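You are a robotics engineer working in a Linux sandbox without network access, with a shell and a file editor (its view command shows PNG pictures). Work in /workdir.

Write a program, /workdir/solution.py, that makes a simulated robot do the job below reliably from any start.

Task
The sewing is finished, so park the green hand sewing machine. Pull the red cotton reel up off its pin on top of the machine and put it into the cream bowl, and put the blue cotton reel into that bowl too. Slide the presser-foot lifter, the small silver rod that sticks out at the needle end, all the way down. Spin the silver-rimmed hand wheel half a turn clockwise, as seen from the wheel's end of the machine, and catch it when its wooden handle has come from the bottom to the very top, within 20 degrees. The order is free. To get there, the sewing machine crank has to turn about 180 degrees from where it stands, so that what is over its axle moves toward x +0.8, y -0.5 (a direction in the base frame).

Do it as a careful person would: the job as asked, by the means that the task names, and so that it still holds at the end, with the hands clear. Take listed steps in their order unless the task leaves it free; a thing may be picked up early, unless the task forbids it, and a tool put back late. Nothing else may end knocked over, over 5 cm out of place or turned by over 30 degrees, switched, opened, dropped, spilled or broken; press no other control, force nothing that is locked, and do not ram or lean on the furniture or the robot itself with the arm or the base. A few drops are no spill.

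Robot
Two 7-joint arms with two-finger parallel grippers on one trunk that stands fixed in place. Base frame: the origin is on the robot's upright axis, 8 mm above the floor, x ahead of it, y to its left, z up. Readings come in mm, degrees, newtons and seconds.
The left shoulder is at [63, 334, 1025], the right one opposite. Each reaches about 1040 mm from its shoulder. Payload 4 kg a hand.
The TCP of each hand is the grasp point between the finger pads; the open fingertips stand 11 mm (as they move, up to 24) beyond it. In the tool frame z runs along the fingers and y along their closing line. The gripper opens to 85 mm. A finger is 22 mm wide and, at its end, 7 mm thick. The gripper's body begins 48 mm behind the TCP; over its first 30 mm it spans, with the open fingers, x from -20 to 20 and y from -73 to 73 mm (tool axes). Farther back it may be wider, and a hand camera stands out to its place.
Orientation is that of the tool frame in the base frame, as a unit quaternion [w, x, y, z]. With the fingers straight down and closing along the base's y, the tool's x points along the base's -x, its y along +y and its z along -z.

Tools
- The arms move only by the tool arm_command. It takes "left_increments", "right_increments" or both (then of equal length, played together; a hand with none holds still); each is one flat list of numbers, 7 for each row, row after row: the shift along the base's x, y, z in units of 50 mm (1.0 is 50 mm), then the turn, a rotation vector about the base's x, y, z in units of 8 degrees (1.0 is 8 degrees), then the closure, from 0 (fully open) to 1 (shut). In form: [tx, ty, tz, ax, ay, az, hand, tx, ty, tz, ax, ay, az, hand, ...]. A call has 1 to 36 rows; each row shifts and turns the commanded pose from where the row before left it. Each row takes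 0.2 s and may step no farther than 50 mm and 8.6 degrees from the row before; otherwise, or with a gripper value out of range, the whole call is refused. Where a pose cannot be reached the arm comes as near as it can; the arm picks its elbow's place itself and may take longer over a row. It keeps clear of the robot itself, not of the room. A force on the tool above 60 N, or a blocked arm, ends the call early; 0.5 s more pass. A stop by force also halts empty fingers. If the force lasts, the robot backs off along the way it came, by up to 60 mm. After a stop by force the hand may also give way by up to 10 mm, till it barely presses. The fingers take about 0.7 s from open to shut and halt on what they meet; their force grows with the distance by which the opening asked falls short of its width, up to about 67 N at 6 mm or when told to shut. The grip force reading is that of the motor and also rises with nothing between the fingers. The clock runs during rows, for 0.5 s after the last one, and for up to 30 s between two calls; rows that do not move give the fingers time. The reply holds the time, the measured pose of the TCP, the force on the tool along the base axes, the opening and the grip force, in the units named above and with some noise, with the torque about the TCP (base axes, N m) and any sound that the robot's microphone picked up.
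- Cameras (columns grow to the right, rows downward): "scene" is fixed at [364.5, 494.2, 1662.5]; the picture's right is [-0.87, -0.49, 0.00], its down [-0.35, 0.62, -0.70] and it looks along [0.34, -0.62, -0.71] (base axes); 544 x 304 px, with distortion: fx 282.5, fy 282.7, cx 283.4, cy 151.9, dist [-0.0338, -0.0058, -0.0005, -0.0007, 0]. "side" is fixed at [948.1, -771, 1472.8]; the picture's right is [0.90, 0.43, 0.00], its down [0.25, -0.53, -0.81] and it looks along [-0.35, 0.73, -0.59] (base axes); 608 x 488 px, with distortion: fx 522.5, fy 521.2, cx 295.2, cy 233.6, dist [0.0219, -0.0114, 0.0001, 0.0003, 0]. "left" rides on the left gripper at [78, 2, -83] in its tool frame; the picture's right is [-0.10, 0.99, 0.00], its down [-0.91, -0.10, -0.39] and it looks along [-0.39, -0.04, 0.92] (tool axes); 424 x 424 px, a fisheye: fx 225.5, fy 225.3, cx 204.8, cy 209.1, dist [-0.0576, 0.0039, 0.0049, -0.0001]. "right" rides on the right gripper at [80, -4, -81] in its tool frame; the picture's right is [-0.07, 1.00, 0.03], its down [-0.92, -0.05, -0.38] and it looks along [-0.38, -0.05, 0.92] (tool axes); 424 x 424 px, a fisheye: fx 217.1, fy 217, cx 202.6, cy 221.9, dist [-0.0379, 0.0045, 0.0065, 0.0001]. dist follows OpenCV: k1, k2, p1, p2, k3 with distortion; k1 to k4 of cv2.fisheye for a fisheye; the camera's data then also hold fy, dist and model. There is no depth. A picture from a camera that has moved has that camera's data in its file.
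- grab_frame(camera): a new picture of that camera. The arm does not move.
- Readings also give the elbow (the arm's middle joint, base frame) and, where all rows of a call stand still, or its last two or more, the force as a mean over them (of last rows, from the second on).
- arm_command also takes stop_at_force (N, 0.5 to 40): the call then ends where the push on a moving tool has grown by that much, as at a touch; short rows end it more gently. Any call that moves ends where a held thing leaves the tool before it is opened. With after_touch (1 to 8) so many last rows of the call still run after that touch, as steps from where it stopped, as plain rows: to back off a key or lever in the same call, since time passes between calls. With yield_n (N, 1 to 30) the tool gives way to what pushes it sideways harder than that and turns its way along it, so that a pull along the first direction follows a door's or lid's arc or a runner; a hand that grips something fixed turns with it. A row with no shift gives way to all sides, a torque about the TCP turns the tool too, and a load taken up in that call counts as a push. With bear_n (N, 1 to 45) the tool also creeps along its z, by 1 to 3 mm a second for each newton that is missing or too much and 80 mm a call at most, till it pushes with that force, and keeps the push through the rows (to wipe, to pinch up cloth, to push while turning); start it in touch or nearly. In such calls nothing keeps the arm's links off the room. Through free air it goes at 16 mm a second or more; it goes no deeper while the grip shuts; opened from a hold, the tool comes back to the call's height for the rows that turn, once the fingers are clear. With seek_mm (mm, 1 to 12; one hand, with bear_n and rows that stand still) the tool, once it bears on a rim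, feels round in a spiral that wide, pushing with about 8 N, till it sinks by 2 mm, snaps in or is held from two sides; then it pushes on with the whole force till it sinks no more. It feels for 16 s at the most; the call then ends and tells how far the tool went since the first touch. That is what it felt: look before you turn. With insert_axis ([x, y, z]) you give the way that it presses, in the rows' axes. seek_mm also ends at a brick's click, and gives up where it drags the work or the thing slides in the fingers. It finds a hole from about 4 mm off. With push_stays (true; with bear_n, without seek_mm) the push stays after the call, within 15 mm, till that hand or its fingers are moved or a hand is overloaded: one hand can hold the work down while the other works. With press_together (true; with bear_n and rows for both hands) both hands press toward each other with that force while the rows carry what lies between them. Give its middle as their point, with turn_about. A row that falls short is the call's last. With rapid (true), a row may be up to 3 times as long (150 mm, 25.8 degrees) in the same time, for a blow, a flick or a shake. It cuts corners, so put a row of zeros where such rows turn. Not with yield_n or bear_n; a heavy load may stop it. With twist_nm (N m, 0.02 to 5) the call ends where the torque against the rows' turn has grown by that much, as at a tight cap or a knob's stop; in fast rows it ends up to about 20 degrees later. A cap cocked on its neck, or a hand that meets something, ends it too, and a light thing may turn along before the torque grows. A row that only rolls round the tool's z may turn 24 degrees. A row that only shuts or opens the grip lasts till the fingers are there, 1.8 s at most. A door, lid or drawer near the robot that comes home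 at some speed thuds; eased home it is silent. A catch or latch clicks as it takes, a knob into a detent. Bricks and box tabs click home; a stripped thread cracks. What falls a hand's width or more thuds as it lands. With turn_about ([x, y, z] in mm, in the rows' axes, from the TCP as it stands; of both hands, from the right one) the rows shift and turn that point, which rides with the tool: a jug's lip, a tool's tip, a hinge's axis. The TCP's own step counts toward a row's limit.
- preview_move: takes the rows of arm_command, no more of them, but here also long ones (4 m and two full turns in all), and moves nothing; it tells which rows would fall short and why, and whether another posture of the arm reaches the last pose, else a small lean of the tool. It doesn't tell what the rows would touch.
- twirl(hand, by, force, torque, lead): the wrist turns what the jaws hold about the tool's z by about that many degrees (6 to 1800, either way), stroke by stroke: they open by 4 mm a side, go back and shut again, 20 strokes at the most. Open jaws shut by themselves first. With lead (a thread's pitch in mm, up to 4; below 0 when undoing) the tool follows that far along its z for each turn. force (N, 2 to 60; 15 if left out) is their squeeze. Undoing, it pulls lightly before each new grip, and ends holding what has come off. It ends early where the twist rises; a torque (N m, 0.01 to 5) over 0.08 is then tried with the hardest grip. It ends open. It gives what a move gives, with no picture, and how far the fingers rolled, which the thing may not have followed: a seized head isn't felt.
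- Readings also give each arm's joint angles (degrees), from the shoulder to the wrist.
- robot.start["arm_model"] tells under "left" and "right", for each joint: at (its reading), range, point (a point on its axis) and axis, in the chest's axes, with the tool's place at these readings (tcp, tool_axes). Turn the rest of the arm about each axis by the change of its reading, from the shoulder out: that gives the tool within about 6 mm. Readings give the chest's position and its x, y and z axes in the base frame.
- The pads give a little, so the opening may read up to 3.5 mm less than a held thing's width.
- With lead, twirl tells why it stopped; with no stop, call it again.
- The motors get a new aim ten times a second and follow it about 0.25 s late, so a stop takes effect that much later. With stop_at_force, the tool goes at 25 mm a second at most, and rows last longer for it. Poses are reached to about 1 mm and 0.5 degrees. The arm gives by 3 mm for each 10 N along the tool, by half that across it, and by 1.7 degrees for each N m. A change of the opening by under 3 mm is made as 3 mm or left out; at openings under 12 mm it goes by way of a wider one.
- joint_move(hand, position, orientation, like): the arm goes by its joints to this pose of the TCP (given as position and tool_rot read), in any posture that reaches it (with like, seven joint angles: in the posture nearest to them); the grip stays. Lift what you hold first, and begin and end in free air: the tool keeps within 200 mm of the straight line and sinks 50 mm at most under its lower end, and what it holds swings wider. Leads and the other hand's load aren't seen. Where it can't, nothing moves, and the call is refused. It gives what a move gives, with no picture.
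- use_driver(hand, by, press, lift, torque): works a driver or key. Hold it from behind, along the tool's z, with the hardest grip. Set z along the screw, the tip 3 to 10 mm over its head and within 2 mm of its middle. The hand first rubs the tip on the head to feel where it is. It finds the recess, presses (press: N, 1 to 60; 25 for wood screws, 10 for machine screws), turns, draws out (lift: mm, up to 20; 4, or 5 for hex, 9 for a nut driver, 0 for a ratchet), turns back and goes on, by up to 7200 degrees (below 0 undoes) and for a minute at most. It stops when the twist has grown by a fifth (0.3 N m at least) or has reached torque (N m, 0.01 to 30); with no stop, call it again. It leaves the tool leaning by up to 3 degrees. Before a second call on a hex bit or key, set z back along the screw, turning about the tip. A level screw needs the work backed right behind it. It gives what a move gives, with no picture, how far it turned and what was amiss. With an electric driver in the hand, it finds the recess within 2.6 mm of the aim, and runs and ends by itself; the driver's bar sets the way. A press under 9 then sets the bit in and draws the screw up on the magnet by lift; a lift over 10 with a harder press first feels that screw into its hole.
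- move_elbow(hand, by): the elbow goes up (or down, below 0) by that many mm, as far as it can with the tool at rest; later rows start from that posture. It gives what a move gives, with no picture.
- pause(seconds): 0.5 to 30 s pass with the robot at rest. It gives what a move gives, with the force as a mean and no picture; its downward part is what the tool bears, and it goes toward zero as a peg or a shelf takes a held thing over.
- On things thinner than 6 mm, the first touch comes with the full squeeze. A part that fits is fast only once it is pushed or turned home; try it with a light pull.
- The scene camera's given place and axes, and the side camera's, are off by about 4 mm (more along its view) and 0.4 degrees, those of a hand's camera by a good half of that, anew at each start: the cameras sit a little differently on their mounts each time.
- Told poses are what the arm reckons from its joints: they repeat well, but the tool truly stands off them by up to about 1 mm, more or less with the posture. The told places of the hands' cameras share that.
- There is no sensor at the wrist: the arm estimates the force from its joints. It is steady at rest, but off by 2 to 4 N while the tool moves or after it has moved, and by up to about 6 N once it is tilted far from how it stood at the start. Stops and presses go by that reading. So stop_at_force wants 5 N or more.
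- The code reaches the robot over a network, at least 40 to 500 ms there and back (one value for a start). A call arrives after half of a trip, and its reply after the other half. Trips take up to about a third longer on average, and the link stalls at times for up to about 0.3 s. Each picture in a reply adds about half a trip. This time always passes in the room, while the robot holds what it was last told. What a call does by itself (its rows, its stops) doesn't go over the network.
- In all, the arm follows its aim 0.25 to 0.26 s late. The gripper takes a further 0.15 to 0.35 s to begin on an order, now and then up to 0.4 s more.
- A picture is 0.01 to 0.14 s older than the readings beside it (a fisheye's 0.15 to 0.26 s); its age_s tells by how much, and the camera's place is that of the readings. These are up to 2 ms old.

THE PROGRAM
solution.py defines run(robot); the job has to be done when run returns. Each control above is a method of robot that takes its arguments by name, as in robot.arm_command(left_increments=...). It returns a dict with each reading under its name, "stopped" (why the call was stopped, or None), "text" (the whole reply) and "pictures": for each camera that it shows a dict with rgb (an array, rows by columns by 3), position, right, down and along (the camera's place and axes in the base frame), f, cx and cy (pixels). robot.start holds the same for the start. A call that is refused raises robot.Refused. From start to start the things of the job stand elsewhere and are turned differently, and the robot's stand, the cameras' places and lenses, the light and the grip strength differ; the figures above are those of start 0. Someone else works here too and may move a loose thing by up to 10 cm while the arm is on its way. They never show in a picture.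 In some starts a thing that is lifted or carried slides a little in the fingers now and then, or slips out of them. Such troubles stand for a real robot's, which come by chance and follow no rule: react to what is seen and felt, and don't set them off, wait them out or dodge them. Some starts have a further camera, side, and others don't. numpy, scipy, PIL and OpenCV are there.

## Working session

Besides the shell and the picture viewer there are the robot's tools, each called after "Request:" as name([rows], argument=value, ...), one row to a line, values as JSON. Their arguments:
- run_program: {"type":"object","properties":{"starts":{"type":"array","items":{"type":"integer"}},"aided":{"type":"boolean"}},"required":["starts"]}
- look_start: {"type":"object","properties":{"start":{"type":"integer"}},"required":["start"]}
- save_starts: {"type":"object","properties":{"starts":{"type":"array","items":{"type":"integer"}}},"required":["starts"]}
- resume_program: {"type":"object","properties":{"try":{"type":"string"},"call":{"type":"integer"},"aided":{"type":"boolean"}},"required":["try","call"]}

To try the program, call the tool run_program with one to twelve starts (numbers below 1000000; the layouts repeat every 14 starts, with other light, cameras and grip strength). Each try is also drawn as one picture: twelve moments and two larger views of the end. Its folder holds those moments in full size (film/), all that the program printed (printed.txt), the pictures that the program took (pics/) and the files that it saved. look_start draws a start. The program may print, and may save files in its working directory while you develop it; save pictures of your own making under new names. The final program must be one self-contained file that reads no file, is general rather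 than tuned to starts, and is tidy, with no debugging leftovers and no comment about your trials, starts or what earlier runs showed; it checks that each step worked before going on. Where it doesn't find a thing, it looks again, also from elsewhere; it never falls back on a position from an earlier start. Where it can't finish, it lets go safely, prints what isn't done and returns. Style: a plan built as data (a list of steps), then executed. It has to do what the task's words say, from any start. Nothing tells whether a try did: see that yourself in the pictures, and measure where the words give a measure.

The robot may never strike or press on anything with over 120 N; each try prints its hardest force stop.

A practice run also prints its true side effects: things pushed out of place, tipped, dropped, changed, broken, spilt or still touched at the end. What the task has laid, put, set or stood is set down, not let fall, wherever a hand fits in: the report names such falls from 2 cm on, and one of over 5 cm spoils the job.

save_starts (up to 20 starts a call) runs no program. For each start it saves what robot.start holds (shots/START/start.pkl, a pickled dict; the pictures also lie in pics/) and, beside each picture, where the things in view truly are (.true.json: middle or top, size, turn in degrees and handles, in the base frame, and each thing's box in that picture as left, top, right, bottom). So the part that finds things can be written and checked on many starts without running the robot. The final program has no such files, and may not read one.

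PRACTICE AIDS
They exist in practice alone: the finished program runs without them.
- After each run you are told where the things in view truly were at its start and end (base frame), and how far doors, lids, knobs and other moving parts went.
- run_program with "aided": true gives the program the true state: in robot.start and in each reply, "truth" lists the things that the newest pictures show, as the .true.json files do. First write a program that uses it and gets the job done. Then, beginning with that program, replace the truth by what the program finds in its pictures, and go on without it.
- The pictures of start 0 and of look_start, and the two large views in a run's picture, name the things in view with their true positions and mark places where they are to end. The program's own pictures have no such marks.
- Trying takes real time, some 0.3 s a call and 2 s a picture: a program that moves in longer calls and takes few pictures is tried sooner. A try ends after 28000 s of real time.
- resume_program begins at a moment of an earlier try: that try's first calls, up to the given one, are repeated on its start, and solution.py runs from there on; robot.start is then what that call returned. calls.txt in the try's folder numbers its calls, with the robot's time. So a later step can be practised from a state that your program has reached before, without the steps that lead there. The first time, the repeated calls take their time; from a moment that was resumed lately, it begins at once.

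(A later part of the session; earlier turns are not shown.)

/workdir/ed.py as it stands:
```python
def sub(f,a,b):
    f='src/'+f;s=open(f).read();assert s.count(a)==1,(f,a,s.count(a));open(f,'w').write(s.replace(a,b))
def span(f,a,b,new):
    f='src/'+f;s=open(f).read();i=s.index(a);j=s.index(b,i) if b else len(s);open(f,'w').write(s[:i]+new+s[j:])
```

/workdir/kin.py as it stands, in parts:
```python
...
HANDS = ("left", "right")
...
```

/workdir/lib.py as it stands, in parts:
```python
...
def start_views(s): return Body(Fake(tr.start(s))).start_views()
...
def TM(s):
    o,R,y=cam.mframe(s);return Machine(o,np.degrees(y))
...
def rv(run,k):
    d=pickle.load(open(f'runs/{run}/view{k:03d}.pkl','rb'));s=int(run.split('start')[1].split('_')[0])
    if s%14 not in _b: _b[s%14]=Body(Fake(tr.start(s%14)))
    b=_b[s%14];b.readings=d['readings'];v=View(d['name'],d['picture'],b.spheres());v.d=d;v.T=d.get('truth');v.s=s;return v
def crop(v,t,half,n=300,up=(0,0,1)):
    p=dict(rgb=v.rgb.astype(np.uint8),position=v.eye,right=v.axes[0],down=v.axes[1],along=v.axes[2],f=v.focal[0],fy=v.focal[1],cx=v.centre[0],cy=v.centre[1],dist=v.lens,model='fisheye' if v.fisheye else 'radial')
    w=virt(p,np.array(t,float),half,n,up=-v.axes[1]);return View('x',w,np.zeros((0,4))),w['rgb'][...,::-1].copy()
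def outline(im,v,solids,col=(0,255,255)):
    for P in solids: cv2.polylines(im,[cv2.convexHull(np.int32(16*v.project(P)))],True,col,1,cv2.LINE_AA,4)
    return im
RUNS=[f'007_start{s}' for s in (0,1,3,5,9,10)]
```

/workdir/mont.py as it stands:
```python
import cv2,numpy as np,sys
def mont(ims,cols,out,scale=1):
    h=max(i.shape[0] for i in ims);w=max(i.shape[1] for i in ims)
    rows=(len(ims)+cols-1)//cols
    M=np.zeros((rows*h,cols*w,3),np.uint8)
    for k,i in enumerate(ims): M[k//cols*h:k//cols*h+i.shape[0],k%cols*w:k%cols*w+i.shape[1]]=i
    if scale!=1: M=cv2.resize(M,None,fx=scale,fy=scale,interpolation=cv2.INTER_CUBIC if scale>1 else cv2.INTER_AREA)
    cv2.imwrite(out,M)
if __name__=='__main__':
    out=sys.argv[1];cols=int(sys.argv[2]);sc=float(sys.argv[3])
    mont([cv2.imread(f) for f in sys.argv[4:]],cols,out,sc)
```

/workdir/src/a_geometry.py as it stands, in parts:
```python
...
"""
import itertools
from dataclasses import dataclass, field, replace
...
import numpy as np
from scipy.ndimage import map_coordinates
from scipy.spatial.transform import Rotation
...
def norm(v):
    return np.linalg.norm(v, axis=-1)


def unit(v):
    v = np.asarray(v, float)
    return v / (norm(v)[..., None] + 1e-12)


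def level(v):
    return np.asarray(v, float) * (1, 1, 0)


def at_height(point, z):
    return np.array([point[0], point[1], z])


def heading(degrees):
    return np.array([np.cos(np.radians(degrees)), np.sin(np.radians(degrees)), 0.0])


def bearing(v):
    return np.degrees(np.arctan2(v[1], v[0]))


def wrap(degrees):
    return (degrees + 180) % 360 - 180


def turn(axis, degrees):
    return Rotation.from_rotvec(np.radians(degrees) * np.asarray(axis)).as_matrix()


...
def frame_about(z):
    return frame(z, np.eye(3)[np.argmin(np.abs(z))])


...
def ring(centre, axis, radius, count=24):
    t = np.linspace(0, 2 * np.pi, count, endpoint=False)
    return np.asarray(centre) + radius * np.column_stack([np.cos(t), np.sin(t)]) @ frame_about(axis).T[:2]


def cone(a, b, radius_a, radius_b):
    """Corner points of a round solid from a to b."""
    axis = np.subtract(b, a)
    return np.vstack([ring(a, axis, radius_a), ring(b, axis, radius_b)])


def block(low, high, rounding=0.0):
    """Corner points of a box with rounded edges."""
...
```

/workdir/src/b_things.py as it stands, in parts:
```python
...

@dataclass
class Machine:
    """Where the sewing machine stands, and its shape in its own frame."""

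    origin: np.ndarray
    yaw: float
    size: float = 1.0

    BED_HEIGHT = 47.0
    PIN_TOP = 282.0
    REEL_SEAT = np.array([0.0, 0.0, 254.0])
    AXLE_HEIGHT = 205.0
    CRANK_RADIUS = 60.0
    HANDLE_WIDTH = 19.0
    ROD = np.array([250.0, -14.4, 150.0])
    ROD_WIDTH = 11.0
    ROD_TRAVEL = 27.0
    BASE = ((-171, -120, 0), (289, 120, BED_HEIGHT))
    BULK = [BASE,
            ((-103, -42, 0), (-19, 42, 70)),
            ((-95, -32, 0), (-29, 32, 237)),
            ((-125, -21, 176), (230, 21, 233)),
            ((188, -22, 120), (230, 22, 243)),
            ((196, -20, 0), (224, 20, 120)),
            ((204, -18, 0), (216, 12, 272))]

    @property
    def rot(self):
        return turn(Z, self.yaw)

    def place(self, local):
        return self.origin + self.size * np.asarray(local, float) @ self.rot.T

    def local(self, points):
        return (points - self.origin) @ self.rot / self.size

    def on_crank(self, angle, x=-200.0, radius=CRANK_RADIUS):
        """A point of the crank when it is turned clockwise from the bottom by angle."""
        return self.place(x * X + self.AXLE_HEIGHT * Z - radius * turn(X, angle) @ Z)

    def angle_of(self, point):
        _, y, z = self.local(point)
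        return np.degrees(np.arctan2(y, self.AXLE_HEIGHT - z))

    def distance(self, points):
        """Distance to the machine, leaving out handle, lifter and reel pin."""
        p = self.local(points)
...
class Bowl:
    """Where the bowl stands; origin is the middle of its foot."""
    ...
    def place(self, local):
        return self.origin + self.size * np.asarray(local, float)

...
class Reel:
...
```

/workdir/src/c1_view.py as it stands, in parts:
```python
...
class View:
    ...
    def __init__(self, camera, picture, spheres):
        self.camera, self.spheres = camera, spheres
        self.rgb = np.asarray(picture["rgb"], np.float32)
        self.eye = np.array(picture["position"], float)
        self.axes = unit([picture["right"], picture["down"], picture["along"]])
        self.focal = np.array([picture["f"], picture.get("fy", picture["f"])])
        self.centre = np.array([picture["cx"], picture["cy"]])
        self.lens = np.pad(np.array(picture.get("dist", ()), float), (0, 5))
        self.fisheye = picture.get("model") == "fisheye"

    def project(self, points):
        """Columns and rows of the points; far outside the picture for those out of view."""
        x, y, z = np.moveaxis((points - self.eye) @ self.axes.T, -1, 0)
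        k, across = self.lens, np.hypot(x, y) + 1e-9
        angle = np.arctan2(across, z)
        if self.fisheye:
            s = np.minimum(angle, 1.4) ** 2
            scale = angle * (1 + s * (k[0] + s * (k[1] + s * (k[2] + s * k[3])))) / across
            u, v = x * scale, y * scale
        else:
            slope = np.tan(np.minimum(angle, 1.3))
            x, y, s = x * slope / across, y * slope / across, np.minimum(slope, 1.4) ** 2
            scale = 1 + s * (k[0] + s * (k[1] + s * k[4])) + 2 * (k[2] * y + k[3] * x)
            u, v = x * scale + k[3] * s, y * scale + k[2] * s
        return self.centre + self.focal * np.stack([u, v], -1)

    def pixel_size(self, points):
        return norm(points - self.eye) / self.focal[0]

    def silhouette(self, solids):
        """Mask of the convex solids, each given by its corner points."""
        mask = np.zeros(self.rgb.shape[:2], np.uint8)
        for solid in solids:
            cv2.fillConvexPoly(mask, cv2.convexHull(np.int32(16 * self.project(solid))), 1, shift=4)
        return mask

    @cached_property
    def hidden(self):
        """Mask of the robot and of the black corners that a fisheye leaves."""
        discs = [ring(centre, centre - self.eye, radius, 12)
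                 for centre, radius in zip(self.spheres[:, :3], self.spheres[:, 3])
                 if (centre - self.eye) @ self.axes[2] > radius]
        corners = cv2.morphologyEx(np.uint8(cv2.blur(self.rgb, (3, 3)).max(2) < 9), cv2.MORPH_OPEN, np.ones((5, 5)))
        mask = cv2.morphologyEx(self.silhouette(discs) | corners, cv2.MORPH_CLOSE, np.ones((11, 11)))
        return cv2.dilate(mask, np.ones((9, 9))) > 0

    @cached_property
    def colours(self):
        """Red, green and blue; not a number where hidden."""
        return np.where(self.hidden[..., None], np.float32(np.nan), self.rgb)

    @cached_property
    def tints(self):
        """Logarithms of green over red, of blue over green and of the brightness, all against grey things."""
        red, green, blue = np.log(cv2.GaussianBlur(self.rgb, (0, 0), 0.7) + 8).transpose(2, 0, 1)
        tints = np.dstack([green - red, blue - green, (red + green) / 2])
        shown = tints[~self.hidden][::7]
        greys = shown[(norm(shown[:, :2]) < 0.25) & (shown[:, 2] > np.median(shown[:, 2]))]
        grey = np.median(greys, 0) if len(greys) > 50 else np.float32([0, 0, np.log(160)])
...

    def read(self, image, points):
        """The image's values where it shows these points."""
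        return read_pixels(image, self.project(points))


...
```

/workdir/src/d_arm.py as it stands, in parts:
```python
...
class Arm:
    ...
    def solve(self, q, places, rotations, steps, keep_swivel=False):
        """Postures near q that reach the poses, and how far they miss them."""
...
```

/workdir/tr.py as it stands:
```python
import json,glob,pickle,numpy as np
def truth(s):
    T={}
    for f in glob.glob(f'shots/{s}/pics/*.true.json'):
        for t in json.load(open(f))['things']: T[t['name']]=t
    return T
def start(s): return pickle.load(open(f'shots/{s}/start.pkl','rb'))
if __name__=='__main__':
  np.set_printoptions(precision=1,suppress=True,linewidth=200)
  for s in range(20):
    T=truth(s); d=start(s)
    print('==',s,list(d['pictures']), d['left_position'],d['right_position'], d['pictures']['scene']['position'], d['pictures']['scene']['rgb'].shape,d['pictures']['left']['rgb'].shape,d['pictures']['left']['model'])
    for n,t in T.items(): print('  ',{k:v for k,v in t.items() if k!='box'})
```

```bash
cd /workdir; python3 - <<'E'
from ed import *
sub('b_things.py','''            ((204, -18, 0), (216, 12, 272))]
''','''            ((204, -18, 0), (216, 12, 272))]
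    GREEN_PARTS = [block((-111, -90, 49), (249, 90, 50)),
                   cone((-61, 0, 50), (-61, 0, 70), 42, 32),
                   cone((-61, 0, 70), (-61, 0, 235), 32, 22),
                   block((-85, -19, 178), (215, 19, 231), 12),
                   block((188, -22, 122), (229, 22, 241), 10)]
    OTHER_PARTS = [cone((-118, 0, 205), (-168, 0, 205), 74, 74),
                   cone((-88, 0, 205), (-120, 0, 205), 24, 24),
                   cone((0, 0, 228), (0, 0, 282), 20, 20),
                   block((165, -38, 50), (255, 38, 53)),
                   block((196, -20, 50), (224, 20, 120)),
                   block((202, -20, 243), (218, 14, 272)),
                   block((230, -22, 115), (266, -6, 158))]
''')
sub('b_things.py','''    def angle_of(self, point):
        _, y, z = self.local(point)
        return np.degrees(np.arctan2(y, self.AXLE_HEIGHT - z))

''','''    def solids(self):
        return [self.place(part) for part in self.GREEN_PARTS]

''')
E
cat > src/c2_outline.py <<'E'
def ramp(values, zero, one):
    return np.clip((values - zero) / (one - zero), 0, 1)


def known_mean(values, axis=0, least=1):
    """Mean of the values that are numbers, fading to zero where there are fewer than least."""
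    return np.nansum(values, axis) / np.maximum(np.isfinite(values).sum(axis), least)


def grid(*axes):
    return np.stack(np.meshgrid(*axes, indexing="ij"), -1)


# --------------------------------------------------------------------------- fitting outlines

MOUNT_ERROR = np.array([3.0, 3.0, 5.0, 0.005, 0.005, 0.005])


def outline(view, solid):
    """Points along the outline of a convex solid as the view shows it, and their outward normals."""
    rays = (solid - view.eye) @ frame_about(solid.mean(0) - view.eye)
    corners = solid[cv2.convexHull(np.float32(rays[:, :2] / rays[:, 2:]), returnPoints=False).ravel()]
    sides = np.roll(corners, -1, 0) - corners
    normals = np.cross(sides, unit(corners - view.eye))
    walked = np.cumsum([0, *norm(normals)])
    at = np.interp(np.arange(0, walked[-1], 2 * view.pixel_size(solid[0])), walked, np.arange(len(walked)))
    side = at.astype(int)
    return corners[side] + (at - side)[:, None] * sides[side], unit(normals[side])


def free_outline(view, solids, screens):
    """The outline of all the solids together, without the stretches that the screens cross."""
    points, normals = (np.vstack(part) for part in zip(*(outline(view, solid) for solid in solids)))
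    covered = np.float32(view.silhouette(solids + screens))
    beyond = points + np.array([2.5, 4.5])[:, None, None] * view.pixel_size(points)[:, None] * normals
    free = view.read(covered, beyond).max(0) < 0.5
    return points[free], normals[free]


def find_edges(view, image, points, normals, reach):
    """How far along each normal the image steps up most, and by how much; not a number where hidden."""
    step = view.pixel_size(points) / 2
    count = int(max(5, reach / np.median(step)))
    offsets = step[:, None] * np.arange(-count - 4, count + 5)
    profile = view.read(image, points[:, None] + offsets[..., None] * normals[:, None])
    rise = correlate1d(profile, np.array([-1, -2, -2, 0, 2, 2, 1]) / 5)[:, 3:-3]
    best = np.argmax(np.nan_to_num(rise[:, 1:-1]), 1)
    before, peak, after = (rise[np.arange(len(rise)), best + k] for k in range(3))
    fraction = np.clip((after - before) / (4 * peak - 2 * before - 2 * after + 1e-6), -1, 1)
    return (best - count + fraction) * step, peak


def fit_outline(thing, spread, views, shade, reaches, screens=lambda thing: []):
    """Moves the thing until its outline lies where the image shade(view) steps up.

    spread tells how far its x, y, z, turn and size may be off. Each camera's mount gives a little too.
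    Returns the thing and, for each view, the share of the outline that was found.
    """
    cameras = sorted({view.camera for view in views})
    spread = np.concatenate([spread] + [MOUNT_ERROR * (0.55 if name in HANDS else 1) for name in cameras])
    images, state, posed = [shade(view) for view in views], np.zeros(len(spread)), thing
    for reach in reaches:
        rows, shares = [np.zeros((0, len(state) + 3))], np.zeros(len(views))
        for k, (view, image) in enumerate(zip(views, images)):
            points, normals = free_outline(view, posed.solids(), screens(posed))
            if len(points) < 10:
                continue
            mount = 5 + 6 * cameras.index(view.camera) + np.arange(6)
            shift, swing = state[mount].reshape(2, 3) @ view.axes
            rays, arms = points - view.eye, points - posed.origin
            offset, rise = find_edges(view, image, points + shift + np.cross(swing, rays), normals, reach)
            effect = np.zeros((len(points), len(state)))
            effect[:, :5] = np.column_stack([normals, np.cross(arms, normals)[:, 2], (arms * normals).sum(1)])
            effect[:, mount] = np.hstack([normals @ view.axes.T, np.cross(rays, normals) @ view.axes.T])
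            scatter = np.hypot(0.5 * view.pixel_size(points), reach / 5)
            rows.append(np.column_stack([effect, offset, scatter, ramp(rise, 0.02, 0.12)])[np.isfinite(offset)])
            shares[k] = known_mean(np.where(np.isfinite(offset), (abs(offset) < 2 * scatter) & (rise > 0.05), np.nan), least=20)
        table = np.vstack(rows)
        effect, (offset, scatter, trust), change = table[:, :-3], table[:, -3:].T, 0 * state
        for _ in range(5):
            weight = trust / (scatter ** 2 + (offset - effect @ change) ** 2) / 4
            change = np.linalg.solve(effect.T * weight @ effect + np.diag(spread ** -2.0),
                                     effect.T * weight @ offset - state / spread ** 2)
        state += change
        posed = replace(thing, origin=thing.origin + state[:3], yaw=thing.yaw + np.degrees(state[3]),
                        size=thing.size + state[4])
    return posed, shares


E
cat > src/c3_machine.py <<'E'
# ----------------------------------------------------------------------- finding the machine

GOOD_FIT = 0.5


def greenness(view):
    green, blue, light = view.tints.transpose(2, 0, 1)
    return ramp(green, 0.0, 0.14) * ramp(abs(blue), 0.35, 0.2) * ramp(light, -0.3, -0.6)


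def red_level(view):
    return view.colours[..., 0] / view.white


def fit_machine(machine, views):
    """The machine measured by its outline, and the share of that outline which each view bears out."""
    return fit_outline(replace(machine, size=1.0), (60, 60, 60, 0.3, 0.02), views, red_level, (30, 20, 14, 9, 6, 4, 4),
                       lambda posed: [posed.place(part) for part in Machine.OTHER_PARTS])


def find_machine(views):
    """Searches all places and headings for green where the machine is green and none around it."""
    cell = 16.0
    places = grid(np.arange(-700, 1500, cell), np.arange(-1400, 1400, cell), np.arange(560, 1250, cell))
    green = known_mean([view.read(greenness(view), places) for view in views])
    inside = [(x, y, 48) for x in range(-90, 160, 48) for y in (-70, 0, 70)] + [(230, 65, 48), (230, -65, 48)]
    inside += [(-61, 0, z) for z in range(80, 220, 16)] + [(x, 0, 208) for x in range(-48, 200, 32)]
    inside += [(208, 0, z) for z in range(144, 230, 16)]
    outside = [(x, y, 48) for x in range(-100, 260, 50) for y in (-115, 115)]
    outside += [(x, y, 48) for x in (-140, 275) for y in (-70, 0, 70)] + [(x, 0, 272) for x in range(-60, 220, 40)]
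    outside += [(x, y, 48) for x in (192, 216) for y in (-16, 16)]
    anchor = np.array([64, 0, 48])
    seeds = np.argwhere(uniform_filter(green, (7, 7, 1)) > 0.4)
    found = []
    for yaw in range(0, 360, 8):
        means = []
        for marks in (inside, outside):
            cells = seeds[:, None] + np.round((marks - anchor) @ turn(Z, yaw).T / cell).astype(int)
            means.append(green.take(np.ravel_multi_index(cells.T, green.shape, mode="clip")).mean(0))
        score = means[0] - means[1]
        if score.max(initial=0) > 0.3:
            found.append((score.max(), Machine(places[tuple(seeds[score.argmax()])] - turn(Z, yaw) @ anchor, yaw)))
    guesses = []
    for _, guess in sorted(found, key=lambda pair: -pair[0]):
        if all(abs(wrap(guess.yaw - other.yaw)) > 20 for other in guesses):
            guesses.append(guess)
    fits = [fit_machine(guess, views) for guess in guesses[:3]]
    global DBG; DBG=(found,guesses,fits)
    machine, shares = max(fits, key=lambda fit: fit[1].sum(), default=(None, [0]))
    return machine if max(shares) > GOOD_FIT else None


E
python3 - <<'E'
from ed import *
sub('a_geometry.py','from scipy.ndimage import map_coordinates','from scipy.ndimage import correlate1d, uniform_filter')
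span('c1_view.py','    def silhouette','    @cached_property','''    def silhouette(self, solids):
        """Mask of the convex solids, each given by its corner points."""
        mask = np.zeros(self.rgb.shape[:2], np.uint8)
        for solid in solids:
            if (unit(solid - self.eye) @ self.axes[2]).min() > 0:
                cv2.fillPoly(mask, [np.int32(16 * self.project(outline(self, solid)[0]))], 1, shift=4)
        return mask

''')
span('c1_view.py','        discs = [ring','        corners =','''        discs = [ring(sphere[:3], sphere[:3] - self.eye, sphere[3], 12) for sphere in self.spheres]
''')
span('c1_view.py','    @cached_property\n    def colours','    def read(','''    @cached_property
    def colours(self):
        """Red, green and blue as shares of those of light grey things; not a number where hidden."""
        shown = self.rgb[~self.hidden][::7] + 1
        greys = shown[(shown.min(1) > 0.75 * shown.max(1)) & (shown[:, 1] >= np.median(shown[:, 1]))]
        grey = np.median(greys, 0) if len(greys) > 50 else np.float32(160)
        return np.where(self.hidden[..., None], np.float32(np.nan), self.rgb / grey)

    @cached_property
    def tints(self):
        """Logarithms of green over red, of blue over green and of the brightness."""
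        red, green, blue = np.log(cv2.GaussianBlur(self.colours, (3, 3), 0.7) + 0.05).transpose(2, 0, 1)
        return np.dstack([green - red, blue - green, (red + green) / 2])

''')
sub('c3_machine.py',' / view.white','')
E
sed -i 's/^def outline(im/def drawo(im/' lib.py
cat > t1.py <<'E'
from lib import *
import lib,sys
mode=sys.argv[1]
E=[]
for s in cam.S:
    vs=[v for v in start_views(s) if mode=='all' or v.camera!='side'];t=time.time();m=find_machine(vs);T=TM(s);f,g,fits=lib.DBG
    if m is None: print(s,'NONE',[x[1] for x in fits]);continue
    e=(m.place((60,0,150))-T.place((60,0,150)))@T.rot;E.append([*e,wrap(m.yaw-T.yaw),100*(m.size-1),m.origin[2]-T.origin[2]])
    if s<6 or norm(e)>14 or max(fits[0][1])<.7: print(s,'%.1fs'%(time.time()-t),'coarse %.2f'%max(x[0] for x in f),g[0].origin-T.origin,round(wrap(g[0].yaw-T.yaw)),'fit',np.array(E[-1]),*[np.int32(100*x[1]) for x in fits])
print(mode,np.mean(E,0),np.std(E,0),np.abs(E).max(0))
E
export OMP_NUM_THREADS=1; python3 t1.py all > v/o1 2>&1 & python3 t1.py noside > v/o2 2>&1; wait; cat v/o1 v/o2
```

```text
0 1.2s coarse 0.79 [ -3.8   2.3 -15.2] -1 fit [-1.6  1.  -3.1 -0.1  0.2 -3.4] [84 70 74 78] [59 55  0  0] [45 49 35 51]
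1 0.9s coarse 0.80 [ 0.9  9.9 -6.2] 2 fit [-2.8 -1.3 -3.  -0.2  0.1 -3.1] [93 75 75 96] [75 66 69 83] [ 0 39  0 41]
2 1.0s coarse 0.73 [ -2.7 -10.1  -1.2] -4 fit [-2.3  0.7 -6.  -0.2 -0.1 -5.8] [98 93 66 89] [86 84 67 86] [ 0 44 20  0]
3 1.0s coarse 0.80 [-8.4 -7.8 -0.4] -1 fit [ 0.6 -1.8 -5.4 -0.1 -0.  -5.4] [ 88 100  73  85] [ 0  0  0 58] [52 51 40 43]
4 0.9s coarse 0.75 [ 1.6  7.  -6.2] 3 fit [ 1.  -0.5 -6.2 -0.1 -0.1 -6. ] [86 80 57 90] [73 79 58 79] [ 0  0 23  6]
5 1.0s coarse 0.79 [-14.6  17.3  18.8] -1 fit [-3.9  1.9 -0.7  0.  -0.5  0.1] [86 64 82 90] [52  0  0  0] [46  0  0  0]
24 1.3s coarse 0.85 [-4.6  5.2  5.1] 3 fit [ -3.5  -8.7 -11.7  -0.3   0.7 -12.8] [74 87 93 76] [54  0  0 61] [45 53 88 45]
all [-0.9  0.5 -3.1 -0.1  0.1 -3.2] [2.2 3.5 3.6 0.1 0.4 4. ] [ 5.   8.7 11.7  0.4  1.1 12.8]
0 1.0s coarse 0.90 [ 28.2 -13.7 -31.2] -1 fit [ -1.   -6.7 -10.5  -0.3   1.2 -12.4] [85 71 76] [80 63 77] [59 55  0]
1 0.9s coarse 0.85 [ 0.9  9.9 -6.2] 2 fit [-2.6 -1.3 -2.8 -0.1  0.3 -3.2] [92 73 79] [75 67 70] [52 46 40]
2 0.9s coarse 0.71 [ -2.7 -10.1 -17.2] -4 fit [-2.6  0.8 -6.1 -0.2 -0.1 -6. ] [98 93 65] [88 83 66] [ 0 45 15]
3 0.8s coarse 0.82 [-8.4 -7.8 -0.4] -1 fit [ 0.8 -2.4 -6.6 -0.1 -0.1 -6.5] [ 87 100  72] [52 51 41] [19  0 10]
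4 1.0s coarse 0.77 [ 1.6  7.  -6.2] 3 fit [ 0.8  0.9 -6.   0.  -0.4 -5.4] [86 78 56] [75 80 58] [26  0 10]
5 1.0s coarse 0.88 [-14.6   1.3   2.8] -1 fit [-4.6 -1.8 -3.2  0.1  0.  -3.2] [87 67 82] [52  0  0] [81 68 78]
38 1.1s coarse 0.89 [ -4.6 -10.8 -10.9] 3 fit [ -5.2  -9.   -9.7  -0.1   1.2 -11.6] [74 75 85] [69 67 89] [54  0  0]
noside [-1.1 -0.6 -4.4 -0.1  0.2 -4.7] [2.5 4.1 3.7 0.2 0.6 4.2] [ 6.5  9.  11.2  0.5  1.5 12.4]
```

```bash
cd /workdir; cat > t2.py <<'E'
from lib import *
import lib
names='bx0 bx1 by bz cx r0 r1 r2 fz ctop ay az0 az1 ar hx0 hx1 hy hz0 hz1 hr'.split()
p0=np.array([-111,249,90,47,-61,42,32,22,70,235,19,178,231,12,188,229,22,122,241,10.])
def parts(p):
    d=dict(zip(names,p));globals().update(d)
    return [block((bx0,-by,bz-1),(bx1,by,bz)),cone((cx,0,bz),(cx,0,fz),r0,r1),cone((cx,0,fz),(cx,0,ctop),r1,r2),block((-85,-ay,az0),(215,ay,az1),ar),block((hx0,-hy,hz0),(hx1,hy,hz1),hr)]
sets=[(TM(s),start_views(s)) for s in cam.S]
for r in RUNS:
    vs=[rv(r,k) for k in (1,2,3,4,10,18,19,21)];sets.append((TM(vs[0].s),vs+start_views(vs[0].s)))
p=p0.copy();bias=0
st=[{} for _ in sets]
for it,reach in enumerate((14,8,5,4,4,4)):
    P=parts(p);D=[[(a-b) for a,b in zip(parts(p+e),P)] for e in np.eye(len(p))]
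    n=len(p)+1;H=np.eye(n)/25;g=np.r_[(p0-p)/25,0]
    for (m,vs),S in zip(sets,st):
        for c in {v.camera for v in vs}:
            x=S.setdefault(c,np.zeros(6));A=[];b=[];w=[]
            for v in vs:
                if v.camera!=c: continue
                sol=[m.place(q) for q in P];cov=np.float32(v.silhouette(sol+[m.place(q) for q in Machine.OTHER_PARTS]))
                for j,q in enumerate(sol):
                    pts,nr=outline(v,q);ok=v.read(cov,pts+np.array([2.5,4.5])[:,None,None]*v.pixel_size(pts)[:,None]*nr).max(0)<.5
                    if ok.sum()<3: continue
                    pts,nr=pts[ok],nr[ok];sh,sw=x.reshape(2,3)@v.axes;rays=pts-v.eye;px=v.pixel_size(pts)
                    off,rise=find_edges(v,red_level(v),pts+sh+np.cross(sw,rays)+bias*px[:,None]*nr,nr,reach)
                    vi=np.argmax(nr@q.T,1);nl=nr@m.rot
                    J=np.column_stack([(d[j][vi]*nl).sum(1) for d in D]+[px,nr@v.axes.T,np.cross(rays,nr)@v.axes.T]);k=np.isfinite(off)
                    A.append(J[k]);b.append(off[k]);w.append((ramp(rise,.02,.12)/((.5*px)**2+(reach/5)**2+off**2)/4)[k])
            if not A: continue
            A=np.vstack(A);b=np.concatenate(b);w=np.concatenate(w);sp=MOUNT_ERROR*(.55 if c in HANDS else 1)
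            h=A.T*w@A;gg=A.T*w@b;h[n:,n:]+=np.diag(sp**-2.);gg[n:]-=x/sp**2
            inv=np.linalg.inv(h[n:,n:]);H+=h[:n,:n]-h[:n,n:]@inv@h[n:,:n];g+=gg[:n]-h[:n,n:]@inv@gg[n:];S[c,'u']=(inv@gg[n:],inv@h[n:,:n])
    dp=np.linalg.solve(H,g);p+=dp[:-1];bias+=dp[-1]
    for S in st:
        for k in [k for k in S if isinstance(k,tuple)]: a,B=S.pop(k);S[k[0]]+=a-B@dp
    print(it,' '.join(f'{a}={b:.1f}' for a,b in zip(names,p)),'bias px %.2f'%bias)
np.set_printoptions(precision=2)
for S in st[-6:]: print(*[(c,S[c]*[1,1,1,57,57,57]) for c in HANDS])
print('fixed',np.std([S[c]*[1,1,1,57,57,57] for S in st for c in ('scene','side')],0))
E
python3 t2.py
```

```text
0 bx0=-110.2 bx1=249.0 by=89.3 bz=44.6 cx=-60.2 r0=43.8 r1=32.8 r2=22.7 fz=72.3 ctop=232.5 ay=19.6 az0=187.7 az1=226.8 ar=9.5 hx0=181.4 hx1=223.7 hy=22.8 hz0=126.1 hz1=242.6 hr=10.7 bias px 0.06
1 bx0=-110.1 bx1=249.3 by=89.3 bz=44.2 cx=-60.0 r0=44.2 r1=33.2 r2=22.6 fz=72.6 ctop=232.5 ay=19.9 az0=188.9 az1=226.3 ar=10.0 hx0=180.4 hx1=222.9 hy=22.9 hz0=126.6 hz1=243.7 hr=10.3 bias px 0.03
2 bx0=-110.0 bx1=249.3 by=89.3 bz=44.2 cx=-59.8 r0=44.1 r1=33.3 r2=22.5 fz=73.1 ctop=232.6 ay=20.2 az0=189.2 az1=226.3 ar=10.9 hx0=180.3 hx1=222.7 hy=22.9 hz0=126.7 hz1=243.9 hr=10.1 bias px 0.03
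3 bx0=-109.9 bx1=249.4 by=89.3 bz=44.1 cx=-59.8 r0=43.8 r1=33.4 r2=22.4 fz=73.5 ctop=232.7 ay=20.6 az0=189.2 az1=226.6 ar=12.0 hx0=180.2 hx1=222.7 hy=23.0 hz0=126.7 hz1=244.0 hr=10.1 bias px 0.02
4 bx0=-109.9 bx1=249.4 by=89.3 bz=44.1 cx=-59.7 r0=43.6 r1=33.5 r2=22.3 fz=73.6 ctop=232.8 ay=21.0 az0=189.0 az1=226.8 ar=13.2 hx0=180.2 hx1=222.6 hy=23.0 hz0=126.8 hz1=244.1 hr=10.0 bias px 0.02
5 bx0=-109.9 bx1=249.4 by=89.3 bz=44.1 cx=-59.7 r0=43.1 r1=33.6 r2=22.2 fz=73.8 ctop=232.9 ay=21.4 az0=188.7 az1=227.2 ar=14.7 hx0=180.2 hx1=222.6 hy=23.0 hz0=126.7 hz1=244.1 hr=10.0 bias px 0.02
('left', array([-2.23, -2.11,  1.52,  0.18,  0.04,  0.02])) ('right', array([-0.08, -1.87, -2.3 , -0.04,  0.28,  0.29]))
('left', array([ 0.91, -0.19,  0.61,  0.04, -0.03,  0.15])) ('right', array([-1.72, -2.1 , -3.52, -0.05, -0.3 ,  0.12]))
('left', array([ 0.81, -2.07,  1.96, -0.16,  0.04,  0.04])) ('right', array([-0.21, -0.97,  0.21,  0.06, -0.  , -0.1 ]))
('left', array([-0.82, -1.55, -0.54,  0.05, -0.18, -0.15])) ('right', array([-3.49, -1.75, -7.1 ,  0.19,  0.12, -0.05]))
('left', array([-0.09, -3.33, -0.46, -0.05, -0.11, -0.  ])) ('right', array([-2.7 , -1.73,  0.97, -0.24,  0.06,  0.13]))
('left', array([ 0.2 , -1.23, -0.1 ,  0.08,  0.  ,  0.14])) ('right', array([-1.28, -3.12, -0.31, -0.11, -0.24, -0.  ]))
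fixed [1.12 1.33 3.32 0.18 0.19 0.13]
```

```bash
cd /workdir; python3 - <<'E'
s=open('t2.py').read()
s=s.replace("p0=np.array([-111,249,90,47,-61,42,32,22,70,235,19,178,231,12,188,229,22,122,241,10.])","p0=np.array([-110,249.5,89.5,44,-60,43,33,22,73,233,21.5,186,229,19,180,223,23,127,244,10.])")
s=s.replace("n=len(p)+1;","n=len(p)+5;").replace("g=np.r_[(p0-p)/25,0]","g=np.r_[(p0-p)/25,0,0,0,0,0]").replace("+[px,nr@","+[px,(px*v.fisheye)[:,None]*(nr@v.axes[:2].T),(px*(not v.fisheye))[:,None]*(nr@v.axes[:2].T),nr@")
s=s.replace("p+=dp[:-1];bias+=dp[-1]","p+=dp[:-5];bias+=dp[-5];OFF+=dp[-4:]\n    for m,vs in sets:\n        for v in vs: v.centre=v.centre+(dp[-4:-2] if v.fisheye else dp[-2:])").replace("bias=0\n","bias=0;OFF=np.zeros(4)\n").replace("%bias)","%bias,OFF.round(2).tolist())").replace("(14,8,5,4,4,4)","(10,6,4,4,4,4)")
s+='''
ims=[]
for r,k,t,h in (('007_start1',1,(60,0,150),250),('007_start0',2,(40,0,150),270),('007_start3',21,(-100,0,170),140),('007_start0',19,(210,0,160),100),('007_start9',20,(210,0,160),100),('007_start1',22,(-140,0,210),130)):
    v=rv(r,k);m=TM(v.s);w,im=crop(v,m.place(t),h,480);im=(255*(im/255)**.65).astype(np.uint8);ims.append(drawo(drawo(im,w,[m.place(q) for q in parts(p)]),w,[m.place(q) for q in Machine.OTHER_PARTS],(255,0,0)))
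mont(ims,3,'v/a.png')
'''
open('t2.py','w').write(s)
E
python3 t2.py | tail -9
```

```text
4 bx0=-109.5 bx1=249.7 by=89.3 bz=44.4 cx=-59.3 r0=41.1 r1=33.6 r2=22.1 fz=75.6 ctop=233.1 ay=22.9 az0=185.7 az1=230.6 ar=22.6 hx0=180.5 hx1=222.9 hy=22.9 hz0=127.2 hz1=244.2 hr=9.9 bias px 0.02 [-0.65, -0.56, -0.4, -0.6]
5 bx0=-109.5 bx1=249.7 by=89.3 bz=44.4 cx=-59.3 r0=40.5 r1=33.6 r2=22.0 fz=75.8 ctop=233.1 ay=22.9 az0=185.6 az1=230.7 ar=22.5 hx0=180.5 hx1=222.9 hy=22.9 hz0=127.2 hz1=244.2 hr=9.9 bias px 0.02 [-0.65, -0.56, -0.4, -0.6]
('left', array([-1.74, -1.75,  1.31,  0.08,  0.17,  0.05])) ('right', array([ 0.53, -1.06, -2.01, -0.13,  0.42,  0.31]))
('left', array([ 1.85,  0.4 ,  0.63, -0.03,  0.05,  0.18])) ('right', array([-1.52, -1.57, -3.19, -0.16, -0.14,  0.16]))
('left', array([ 1.11, -1.9 ,  2.22, -0.28,  0.18,  0.09])) ('right', array([ 0.13, -0.35, -0.99,  0.  ,  0.07, -0.04]))
('left', array([ 0.28, -0.83, -0.11, -0.04, -0.09, -0.15])) ('right', array([-2.96, -1.25, -7.02,  0.09,  0.25, -0.03]))
('left', array([ 0.3 , -2.84, -0.24, -0.15,  0.01,  0.07])) ('right', array([-1.74, -0.84,  1.22, -0.33,  0.16,  0.13]))
('left', array([ 0.56, -0.9 ,  1.23,  0.04,  0.08,  0.12])) ('right', array([-1.  , -2.71, -0.2 , -0.23, -0.09,  0.04]))
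fixed [1.11 1.32 3.35 0.17 0.18 0.12]
```

View /workdir/v/a.png

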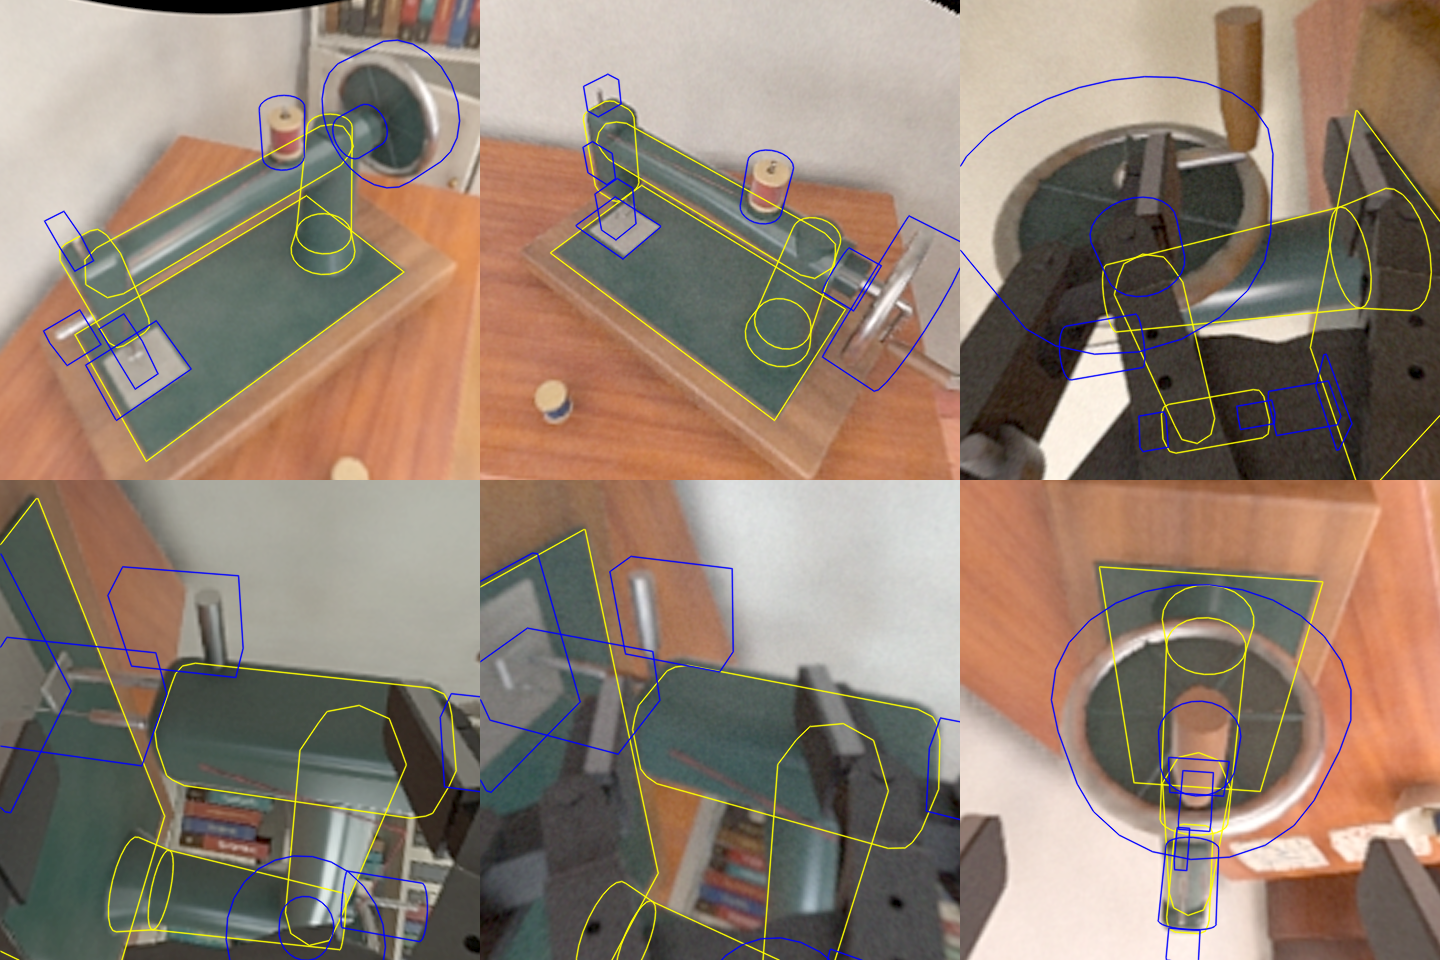

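```bash
cd /workdir; python3 - <<'E'
from ed import *
span('b_things.py','    BASE = ','    @property','''    BASE = ((-171, -120, 0), (289, 120, BED_HEIGHT))
    BULK = [BASE,
            ((-103, -43, 0), (-17, 43, 74)),
            ((-93, -33, 0), (-27, 33, 235)),
            ((-125, -22, 184), (224, 22, 232)),
            ((180, -23, 126), (224, 23, 245)),
            ((190, -20, 0), (224, 20, 126)),
            ((200, -18, 0), (216, 12, 272))]
    GREEN_PARTS = [block((-110, -89.5, 43), (250, 89.5, 44)),
                   cone((-60, 0, 44), (-60, 0, 74), 42, 33),
                   cone((-60, 0, 74), (-60, 0, 233), 33, 22),
                   cone((-80, 0, 208), (200, 0, 208), 22, 22),
                   block((180, -23, 127), (223, 23, 244), 10)]
    OTHER_PARTS = [cone((-118, 0, 205), (-168, 0, 205), 74, 74),
                   cone((-88, 0, 205), (-120, 0, 205), 24, 24),
                   cone((0, 0, 228), (0, 0, 282), 20, 20),
                   block((165, -38, 44), (255, 38, 48)),
                   block((194, -20, 44), (224, 20, 124)),
                   block((200, -20, 243), (218, 14, 272)),
                   block((226, -22, 115), (266, -6, 158))]

''')
sub('b_things.py','BED_HEIGHT = 47.0','BED_HEIGHT = 44.0')
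sub('c1_view.py','np.array([picture["cx"], picture["cy"]])','np.array([picture["cx"], picture["cy"]]) - 0.5')
sub('c1_view.py','    def project(','''    def remounted(self, mount):
        """The view with its camera set right by a small shift and turn, both in the camera's axes."""
        view = copy.copy(self)
        shift, swing = mount.reshape(2, 3) @ self.axes
        view.eye, view.axes = self.eye - shift, self.axes @ Rotation.from_rotvec(swing).as_matrix()
        return view

    def project(''')
sub('a_geometry.py','import itertools','import copy\nimport itertools')
span('c2_outline.py','def fit_outline',None,'''@dataclass
class Fit:
    """A fitted thing, the share of its outline that each view bears out, and each camera's correction."""

    thing: object
    shares: np.ndarray
    mounts: dict


def fit_outline(thing, spread, views, shade, reaches, screens):
    """Moves the thing until its outline lies where the image shade(view) steps up.

    spread tells how far its x, y, z, turn and size may be off; the cameras' mounts give a little too.
    Each round looks for the steps within one of the reaches. screens(thing) lists solids that disturb.
    """
    cameras = sorted({view.camera for view in views})
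    slots = {name: 5 + 6 * k + np.arange(6) for k, name in enumerate(cameras)}
    spread = np.concatenate([spread] + [MOUNT_ERROR * (0.7 if name in HANDS else 1) for name in cameras])
    images, state, posed = [shade(view) for view in views], np.zeros(len(spread)), thing
    for reach in reaches:
        rows, shares = [np.zeros((0, len(state) + 3))], np.zeros(len(views))
        for k, image in enumerate(images):
            slot = slots[views[k].camera]
            view = views[k].remounted(state[slot])
            points, normals = free_outline(view, posed.solids(), screens(posed))
            if len(points) < 10:
                continue
            offset, rise = find_edges(view, image, points, normals, reach)
            rays, arms = points - view.eye, points - posed.origin
            effect = np.zeros((len(points), len(state)))
            effect[:, :5] = np.column_stack([normals, np.cross(arms, normals)[:, 2], (arms * normals).sum(1)])
            effect[:, slot] = np.hstack([normals @ view.axes.T, np.cross(rays, normals) @ view.axes.T])
            scatter, shown = np.hypot(0.5 * view.pixel_size(points), reach / 5), np.isfinite(offset)
            rows.append(np.column_stack([effect, offset, scatter, ramp(rise, 0.02, 0.12)])[shown])
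            shares[k] = ((abs(offset) < 2 * scatter) & (rise > 0.05)).sum() / max(shown.sum(), 20)
        table = np.vstack(rows)
        effect, (offset, scatter, trust), change = table[:, :-3], table[:, -3:].T, 0 * state
        for _ in range(5):
            weight = trust / (scatter ** 2 + (offset - effect @ change) ** 2) / POINTS_PER_CLUE
            change = np.linalg.solve(effect.T * weight @ effect + np.diag(spread ** -2.0),
                                     effect.T * weight @ offset - state / spread ** 2)
        state += change
        posed = replace(thing, origin=thing.origin + state[:3], yaw=thing.yaw + np.degrees(state[3]),
                        size=thing.size + state[4])
    return Fit(posed, shares, {name: state[slot] for name, slot in slots.items()})


''')
sub('c2_outline.py','MOUNT_ERROR = np.array([3.0, 3.0, 5.0, 0.005, 0.005, 0.005])','MOUNT_ERROR = np.array([2.3, 2.3, 4.0, 0.004, 0.004, 0.004])\nPOINTS_PER_CLUE = 4')
span('c3_machine.py','    guesses = []',None,'''    for _, guess in sorted(found, key=lambda pair: -pair[0])[:3]:
        fit = fit_machine(guess, views)
        if fit.shares.max() > GOOD_FIT:
            return fit.thing
    return None


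''')
sub('c3_machine.py','GOOD_FIT = 0.5','GOOD_FIT = 0.6')
E
sed -i 's/, 48)/, 44)/g; s/\[64, 0, 48\]/[64, 0, 44]/; s/range(-90, 160, 44)/range(-90, 160, 48)/' src/c3_machine.py
python3 - <<'E'
from lib import *
import lib
for ppc in (2,4,10):
  lib.POINTS_PER_CLUE=ppc
  for name,ks,side in (('2 close',(1,2),1),('noside',(1,2),0),('+hover',(1,2,3),0),('+all',(1,2,3,11,19,21),0)):
    E=[]
    for r in RUNS:
        vs=[rv(r,k) for k in ks];s=vs[0].s;T=TM(s);sv=[v for v in start_views(s) if side or v.camera!='side']
        f=fit_machine(Machine(T.origin+[8,-8,8],T.yaw+1),vs+sv);m=f.thing
        E.append([*((m.place((60,0,150))-T.place((60,0,150)))@T.rot),wrap(m.yaw-T.yaw),100*(m.size-1),m.origin[2]-T.origin[2]])
        if ppc==4 and name in('2 close','+all'): print('  ',s,np.array(E[-1]),np.int32(100*f.shares),*[f.mounts[h]*[1,1,1,57,57,57] for h in HANDS])
    print(ppc,name,np.mean(E,0),np.std(E,0),np.abs(E).max(0))
E
```

```text
2 2 close [-0.4 -1.1  0.7 -0.1 -0.1  0.9] [0.4 1.1 1.7 0.1 0.2 2. ] [1.  3.2 3.2 0.2 0.4 3.8]
2 noside [-0.4 -1.4 -0.3 -0.1 -0.2 -0.1] [0.5 1.6 1.9 0.1 0.4 2.3] [1.  4.7 2.9 0.2 0.6 3.7]
2 +hover [-0.3 -1.1 -0.2 -0.1 -0.2  0.2] [0.6 0.8 1.7 0.1 0.2 1.9] [1.3 2.7 2.8 0.3 0.5 3.5]
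2 +all [-0.1 -1.2 -1.2 -0.1 -0.2 -0.9] [0.7 0.8 0.8 0.1 0.2 0.9] [1.  2.6 2.7 0.3 0.4 2.7]
   0 [-0.8 -3.2 -1.2 -0.   0.3 -1.6] [95 98 95 93 94 94] [ 0.  -0.4  2.5  0.2  0.1 -0. ] [ 0.4 -0.9 -1.6 -0.1  0.1  0.1]
   1 [-1.  -0.3  0.9 -0.1 -0.   0.9] [97 99 94 96 95 97] [ 0.9  0.6  2.1 -0.   0.1  0.1] [-2.  -0.6 -1.7 -0.  -0.2 -0. ]
   3 [-0.2 -2.  -1.9  0.  -0.1 -1.7] [ 95  96  97 100  95  98] [ 1.1 -0.   2.  -0.2  0.1 -0. ] [ 0.1 -0.5 -1.2  0.   0.1 -0.1]
   5 [ 0.1 -0.6  3.2  0.  -0.4  3.8] [96 98 96 95 99 98] [-0.9 -0.7  3.3 -0.  -0.1  0. ] [-1.2 -0.8 -2.9  0.1 -0.  -0.1]
   9 [ 0.2 -0.7  1.7 -0.1 -0.4  2.3] [97 99 96 88 90 90] [ 0.1 -0.7  2.9 -0.   0.  -0.1] [-1.1  0.6  2.3 -0.2 -0.  -0. ]
   10 [-0.3  0.1  0.5 -0.1 -0.2  0.8] [99 98 97 98 94 89] [ 0.5 -0.9  1.2  0.   0.1  0.1] [-1.  -1.   1.2  0.  -0.2 -0.1]
4 2 close [-0.3 -1.1  0.5 -0.  -0.1  0.7] [0.4 1.1 1.7 0.1 0.2 2. ] [1.  3.2 3.2 0.1 0.4 3.8]
4 noside [-0.3 -1.3 -0.3 -0.1 -0.2 -0. ] [0.5 1.7 2.  0.1 0.4 2.5] [1.  4.8 3.  0.2 0.6 3.8]
4 +hover [-0.2 -1.  -0.1 -0.1 -0.2  0.2] [0.6 0.8 1.6 0.1 0.2 1.9] [1.2 2.6 3.  0.3 0.6 3.8]
   0 [-0.9 -2.4 -2.5 -0.1 -0.  -2.5] [97 98 93 52 90 60 97 94 93] [-0.4 -0.1 -0.6  0.2  0.1 -0.1] [-1.1  0.1 -4.   0.   0.3  0.2]
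   1 [-1.  -0.4 -0.8 -0.3  0.  -0.8] [96 99 92 66 87 88 94 96 95] [ 1.3  0.5  0.3 -0.   0.1  0. ] [-1.8 -1.5 -4.  -0.1 -0.2 -0. ]
   3 [-0.2 -1.3 -1.4 -0.2 -0.3 -0.9] [ 96  96  94  74  76  48  96 100  94] [ 2.1 -0.2  1.5 -0.2  0.1 -0.1] [ 0.  -0.4 -1.  -0.   0.1 -0.1]
   5 [ 0.8 -1.1 -0.5  0.1 -0.3 -0.1] [94 98 94 60 82 87 96 96 99] [ 0.3 -0.8 -1.1 -0.1 -0.1 -0.1] [-2.3 -0.3 -7.   0.1  0.1  0. ]
   9 [ 0.8 -1.5 -0.9 -0.1 -0.4 -0.3] [96 99 98 78 81 75 96 88 90] [-0.6 -1.8  0.2 -0.1  0.1  0.1] [-1.4  0.2  0.1 -0.3 -0.  -0. ]
   10 [-0.1 -0.2 -1.  -0.2  0.1 -1.2] [99 98 93 98 83 88 95 97 94] [ 0.3 -0.8  0.5  0.1  0.   0.1] [-0.8 -1.   0.3  0.  -0.2 -0.1]
4 +all [-0.1 -1.2 -1.2 -0.1 -0.1 -0.9] [0.7 0.7 0.6 0.1 0.2 0.8] [1.  2.4 2.5 0.3 0.4 2.5]
10 2 close [-0.3 -1.1  0.4 -0.  -0.2  0.6] [0.4 1.1 1.7 0.1 0.2 1.9] [0.9 3.1 3.2 0.1 0.4 3.8]
10 noside [-0.2 -1.3 -0.3 -0.  -0.2  0. ] [0.5 1.8 2.2 0.1 0.4 2.6] [0.9 5.  3.1 0.1 0.7 4.1]
10 +hover [-0.1 -1.  -0.  -0.1 -0.2  0.3] [0.6 0.9 1.7 0.1 0.3 2. ] [1.1 2.6 3.3 0.2 0.6 4.2]
10 +all [-0.1 -1.1 -1.2 -0.1 -0.1 -1. ] [0.7 0.7 0.6 0.1 0.2 0.7] [0.9 2.3 2.3 0.3 0.4 2.3]
```

```bash
cd /workdir; cat >> lib.py <<'E'
NAMES={'red':'reel of red machine thread','blue':'cotton reel'}
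def TB(T): return Bowl(at_height(T['sugar basin']['centre'],T['sugar basin']['foot_top_z'][0]))
E
python3 - <<'E'
from lib import *
np.set_printoptions(precision=2)
rows={};ims=[]
def add(n,v,P):
    t=v.read(v.tints,np.array(P))
    if np.isfinite(t).all(): rows.setdefault(n,[]).append(np.median(t,0))
for r in RUNS:
    for k in (1,2,3,9,10,11,17,18):
        v=rv(r,k);T=v.T;b=TB(T)
        add('bowl',v,ring(b.place(42*Z),Z,44))
        for c,n in NAMES.items():
            p=np.array(T[n]['centre']);L=Reel.LENGTHS[c];inb=norm(level(p-b.origin))<50
            if norm(p-v.eye)>750: continue
            if (k,c) in ((1,'red'),(1,'blue'),(2,'blue'),(3,'red'),(9,'red'),(10,'red'),(11,'blue'),(17,'blue'),(18,'blue')): ims.append(crop(v,p,45,150)[1])
            if T[n]['tilt']>5: continue
            add('tan '+c+' bowl'*int(inb),v,ring(p+L/2*Z,Z,10))
            d=unit(v.eye-p)
            if d[2]<.9: add(c+' bowl'*int(inb),v,[p+14*heading(bearing(d)+a)-2*Z for a in (-25,0,25)])
            if inb and k<11: add('round in bowl',v,ring(p+L/2*Z,Z,23))
            if not inb and c=='blue': add('round on desk',v,ring(p+L/2*Z,Z,25))
    while len(ims)%9: ims.append(0*ims[0])
for k,r in sorted(rows.items()): print(f'{k:14}',len(r),*[np.percentile(np.array(r)[:,i],[0,20,50,80,100]) for i in range(3)])
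mont(ims,9,'v/a.png')
E
```

```text
blue           6 [-0.25 -0.18 -0.08  0.11  0.18] [-0.04  0.06  0.19  0.41  0.42] [-1.86 -1.4  -1.23 -0.99 -0.89]
bowl           42 [-0.08 -0.05 -0.04 -0.02  0.02] [-0.2  -0.14 -0.1  -0.07 -0.05] [-0.57 -0.34 -0.18  0.01  0.11]
red            12 [-0.78 -0.77 -0.73 -0.63 -0.57] [-0.12 -0.03 -0.02  0.07  0.15] [-0.87 -0.77 -0.63 -0.5  -0.44]
red bowl       5 [-0.6  -0.58 -0.45 -0.13 -0.09] [-0.18 -0.14 -0.11 -0.07 -0.  ] [-1.48 -1.29 -1.22 -0.05  0.11]
round in bowl  12 [-0.11 -0.08 -0.06 -0.04  0.  ] [-0.21 -0.15 -0.12 -0.1  -0.08] [-1.   -0.8  -0.63 -0.42 -0.1 ]
round on desk  27 [-0.64 -0.58 -0.51 -0.43 -0.01] [-0.49 -0.42 -0.32 -0.17 -0.03] [-0.74 -0.5  -0.4  -0.21 -0.04]
tan blue       27 [-0.22 -0.18 -0.15 -0.13 -0.07] [-0.35 -0.3  -0.25 -0.21 -0.17] [-0.14 -0.03  0.07  0.15  0.27]
tan blue bowl  2 [-0.14 -0.14 -0.14 -0.14 -0.14] [-0.28 -0.28 -0.27 -0.26 -0.26] [-0.13 -0.06  0.03  0.13  0.19]
tan red        17 [-0.17 -0.15 -0.14 -0.13 -0.11] [-0.31 -0.28 -0.27 -0.23 -0.17] [-0.32 -0.21 -0.1   0.    0.03]
tan red bowl   26 [-0.18 -0.15 -0.11 -0.09 -0.06] [-0.35 -0.27 -0.23 -0.18 -0.15] [-0.42 -0.16 -0.07  0.02  0.3 ]
```

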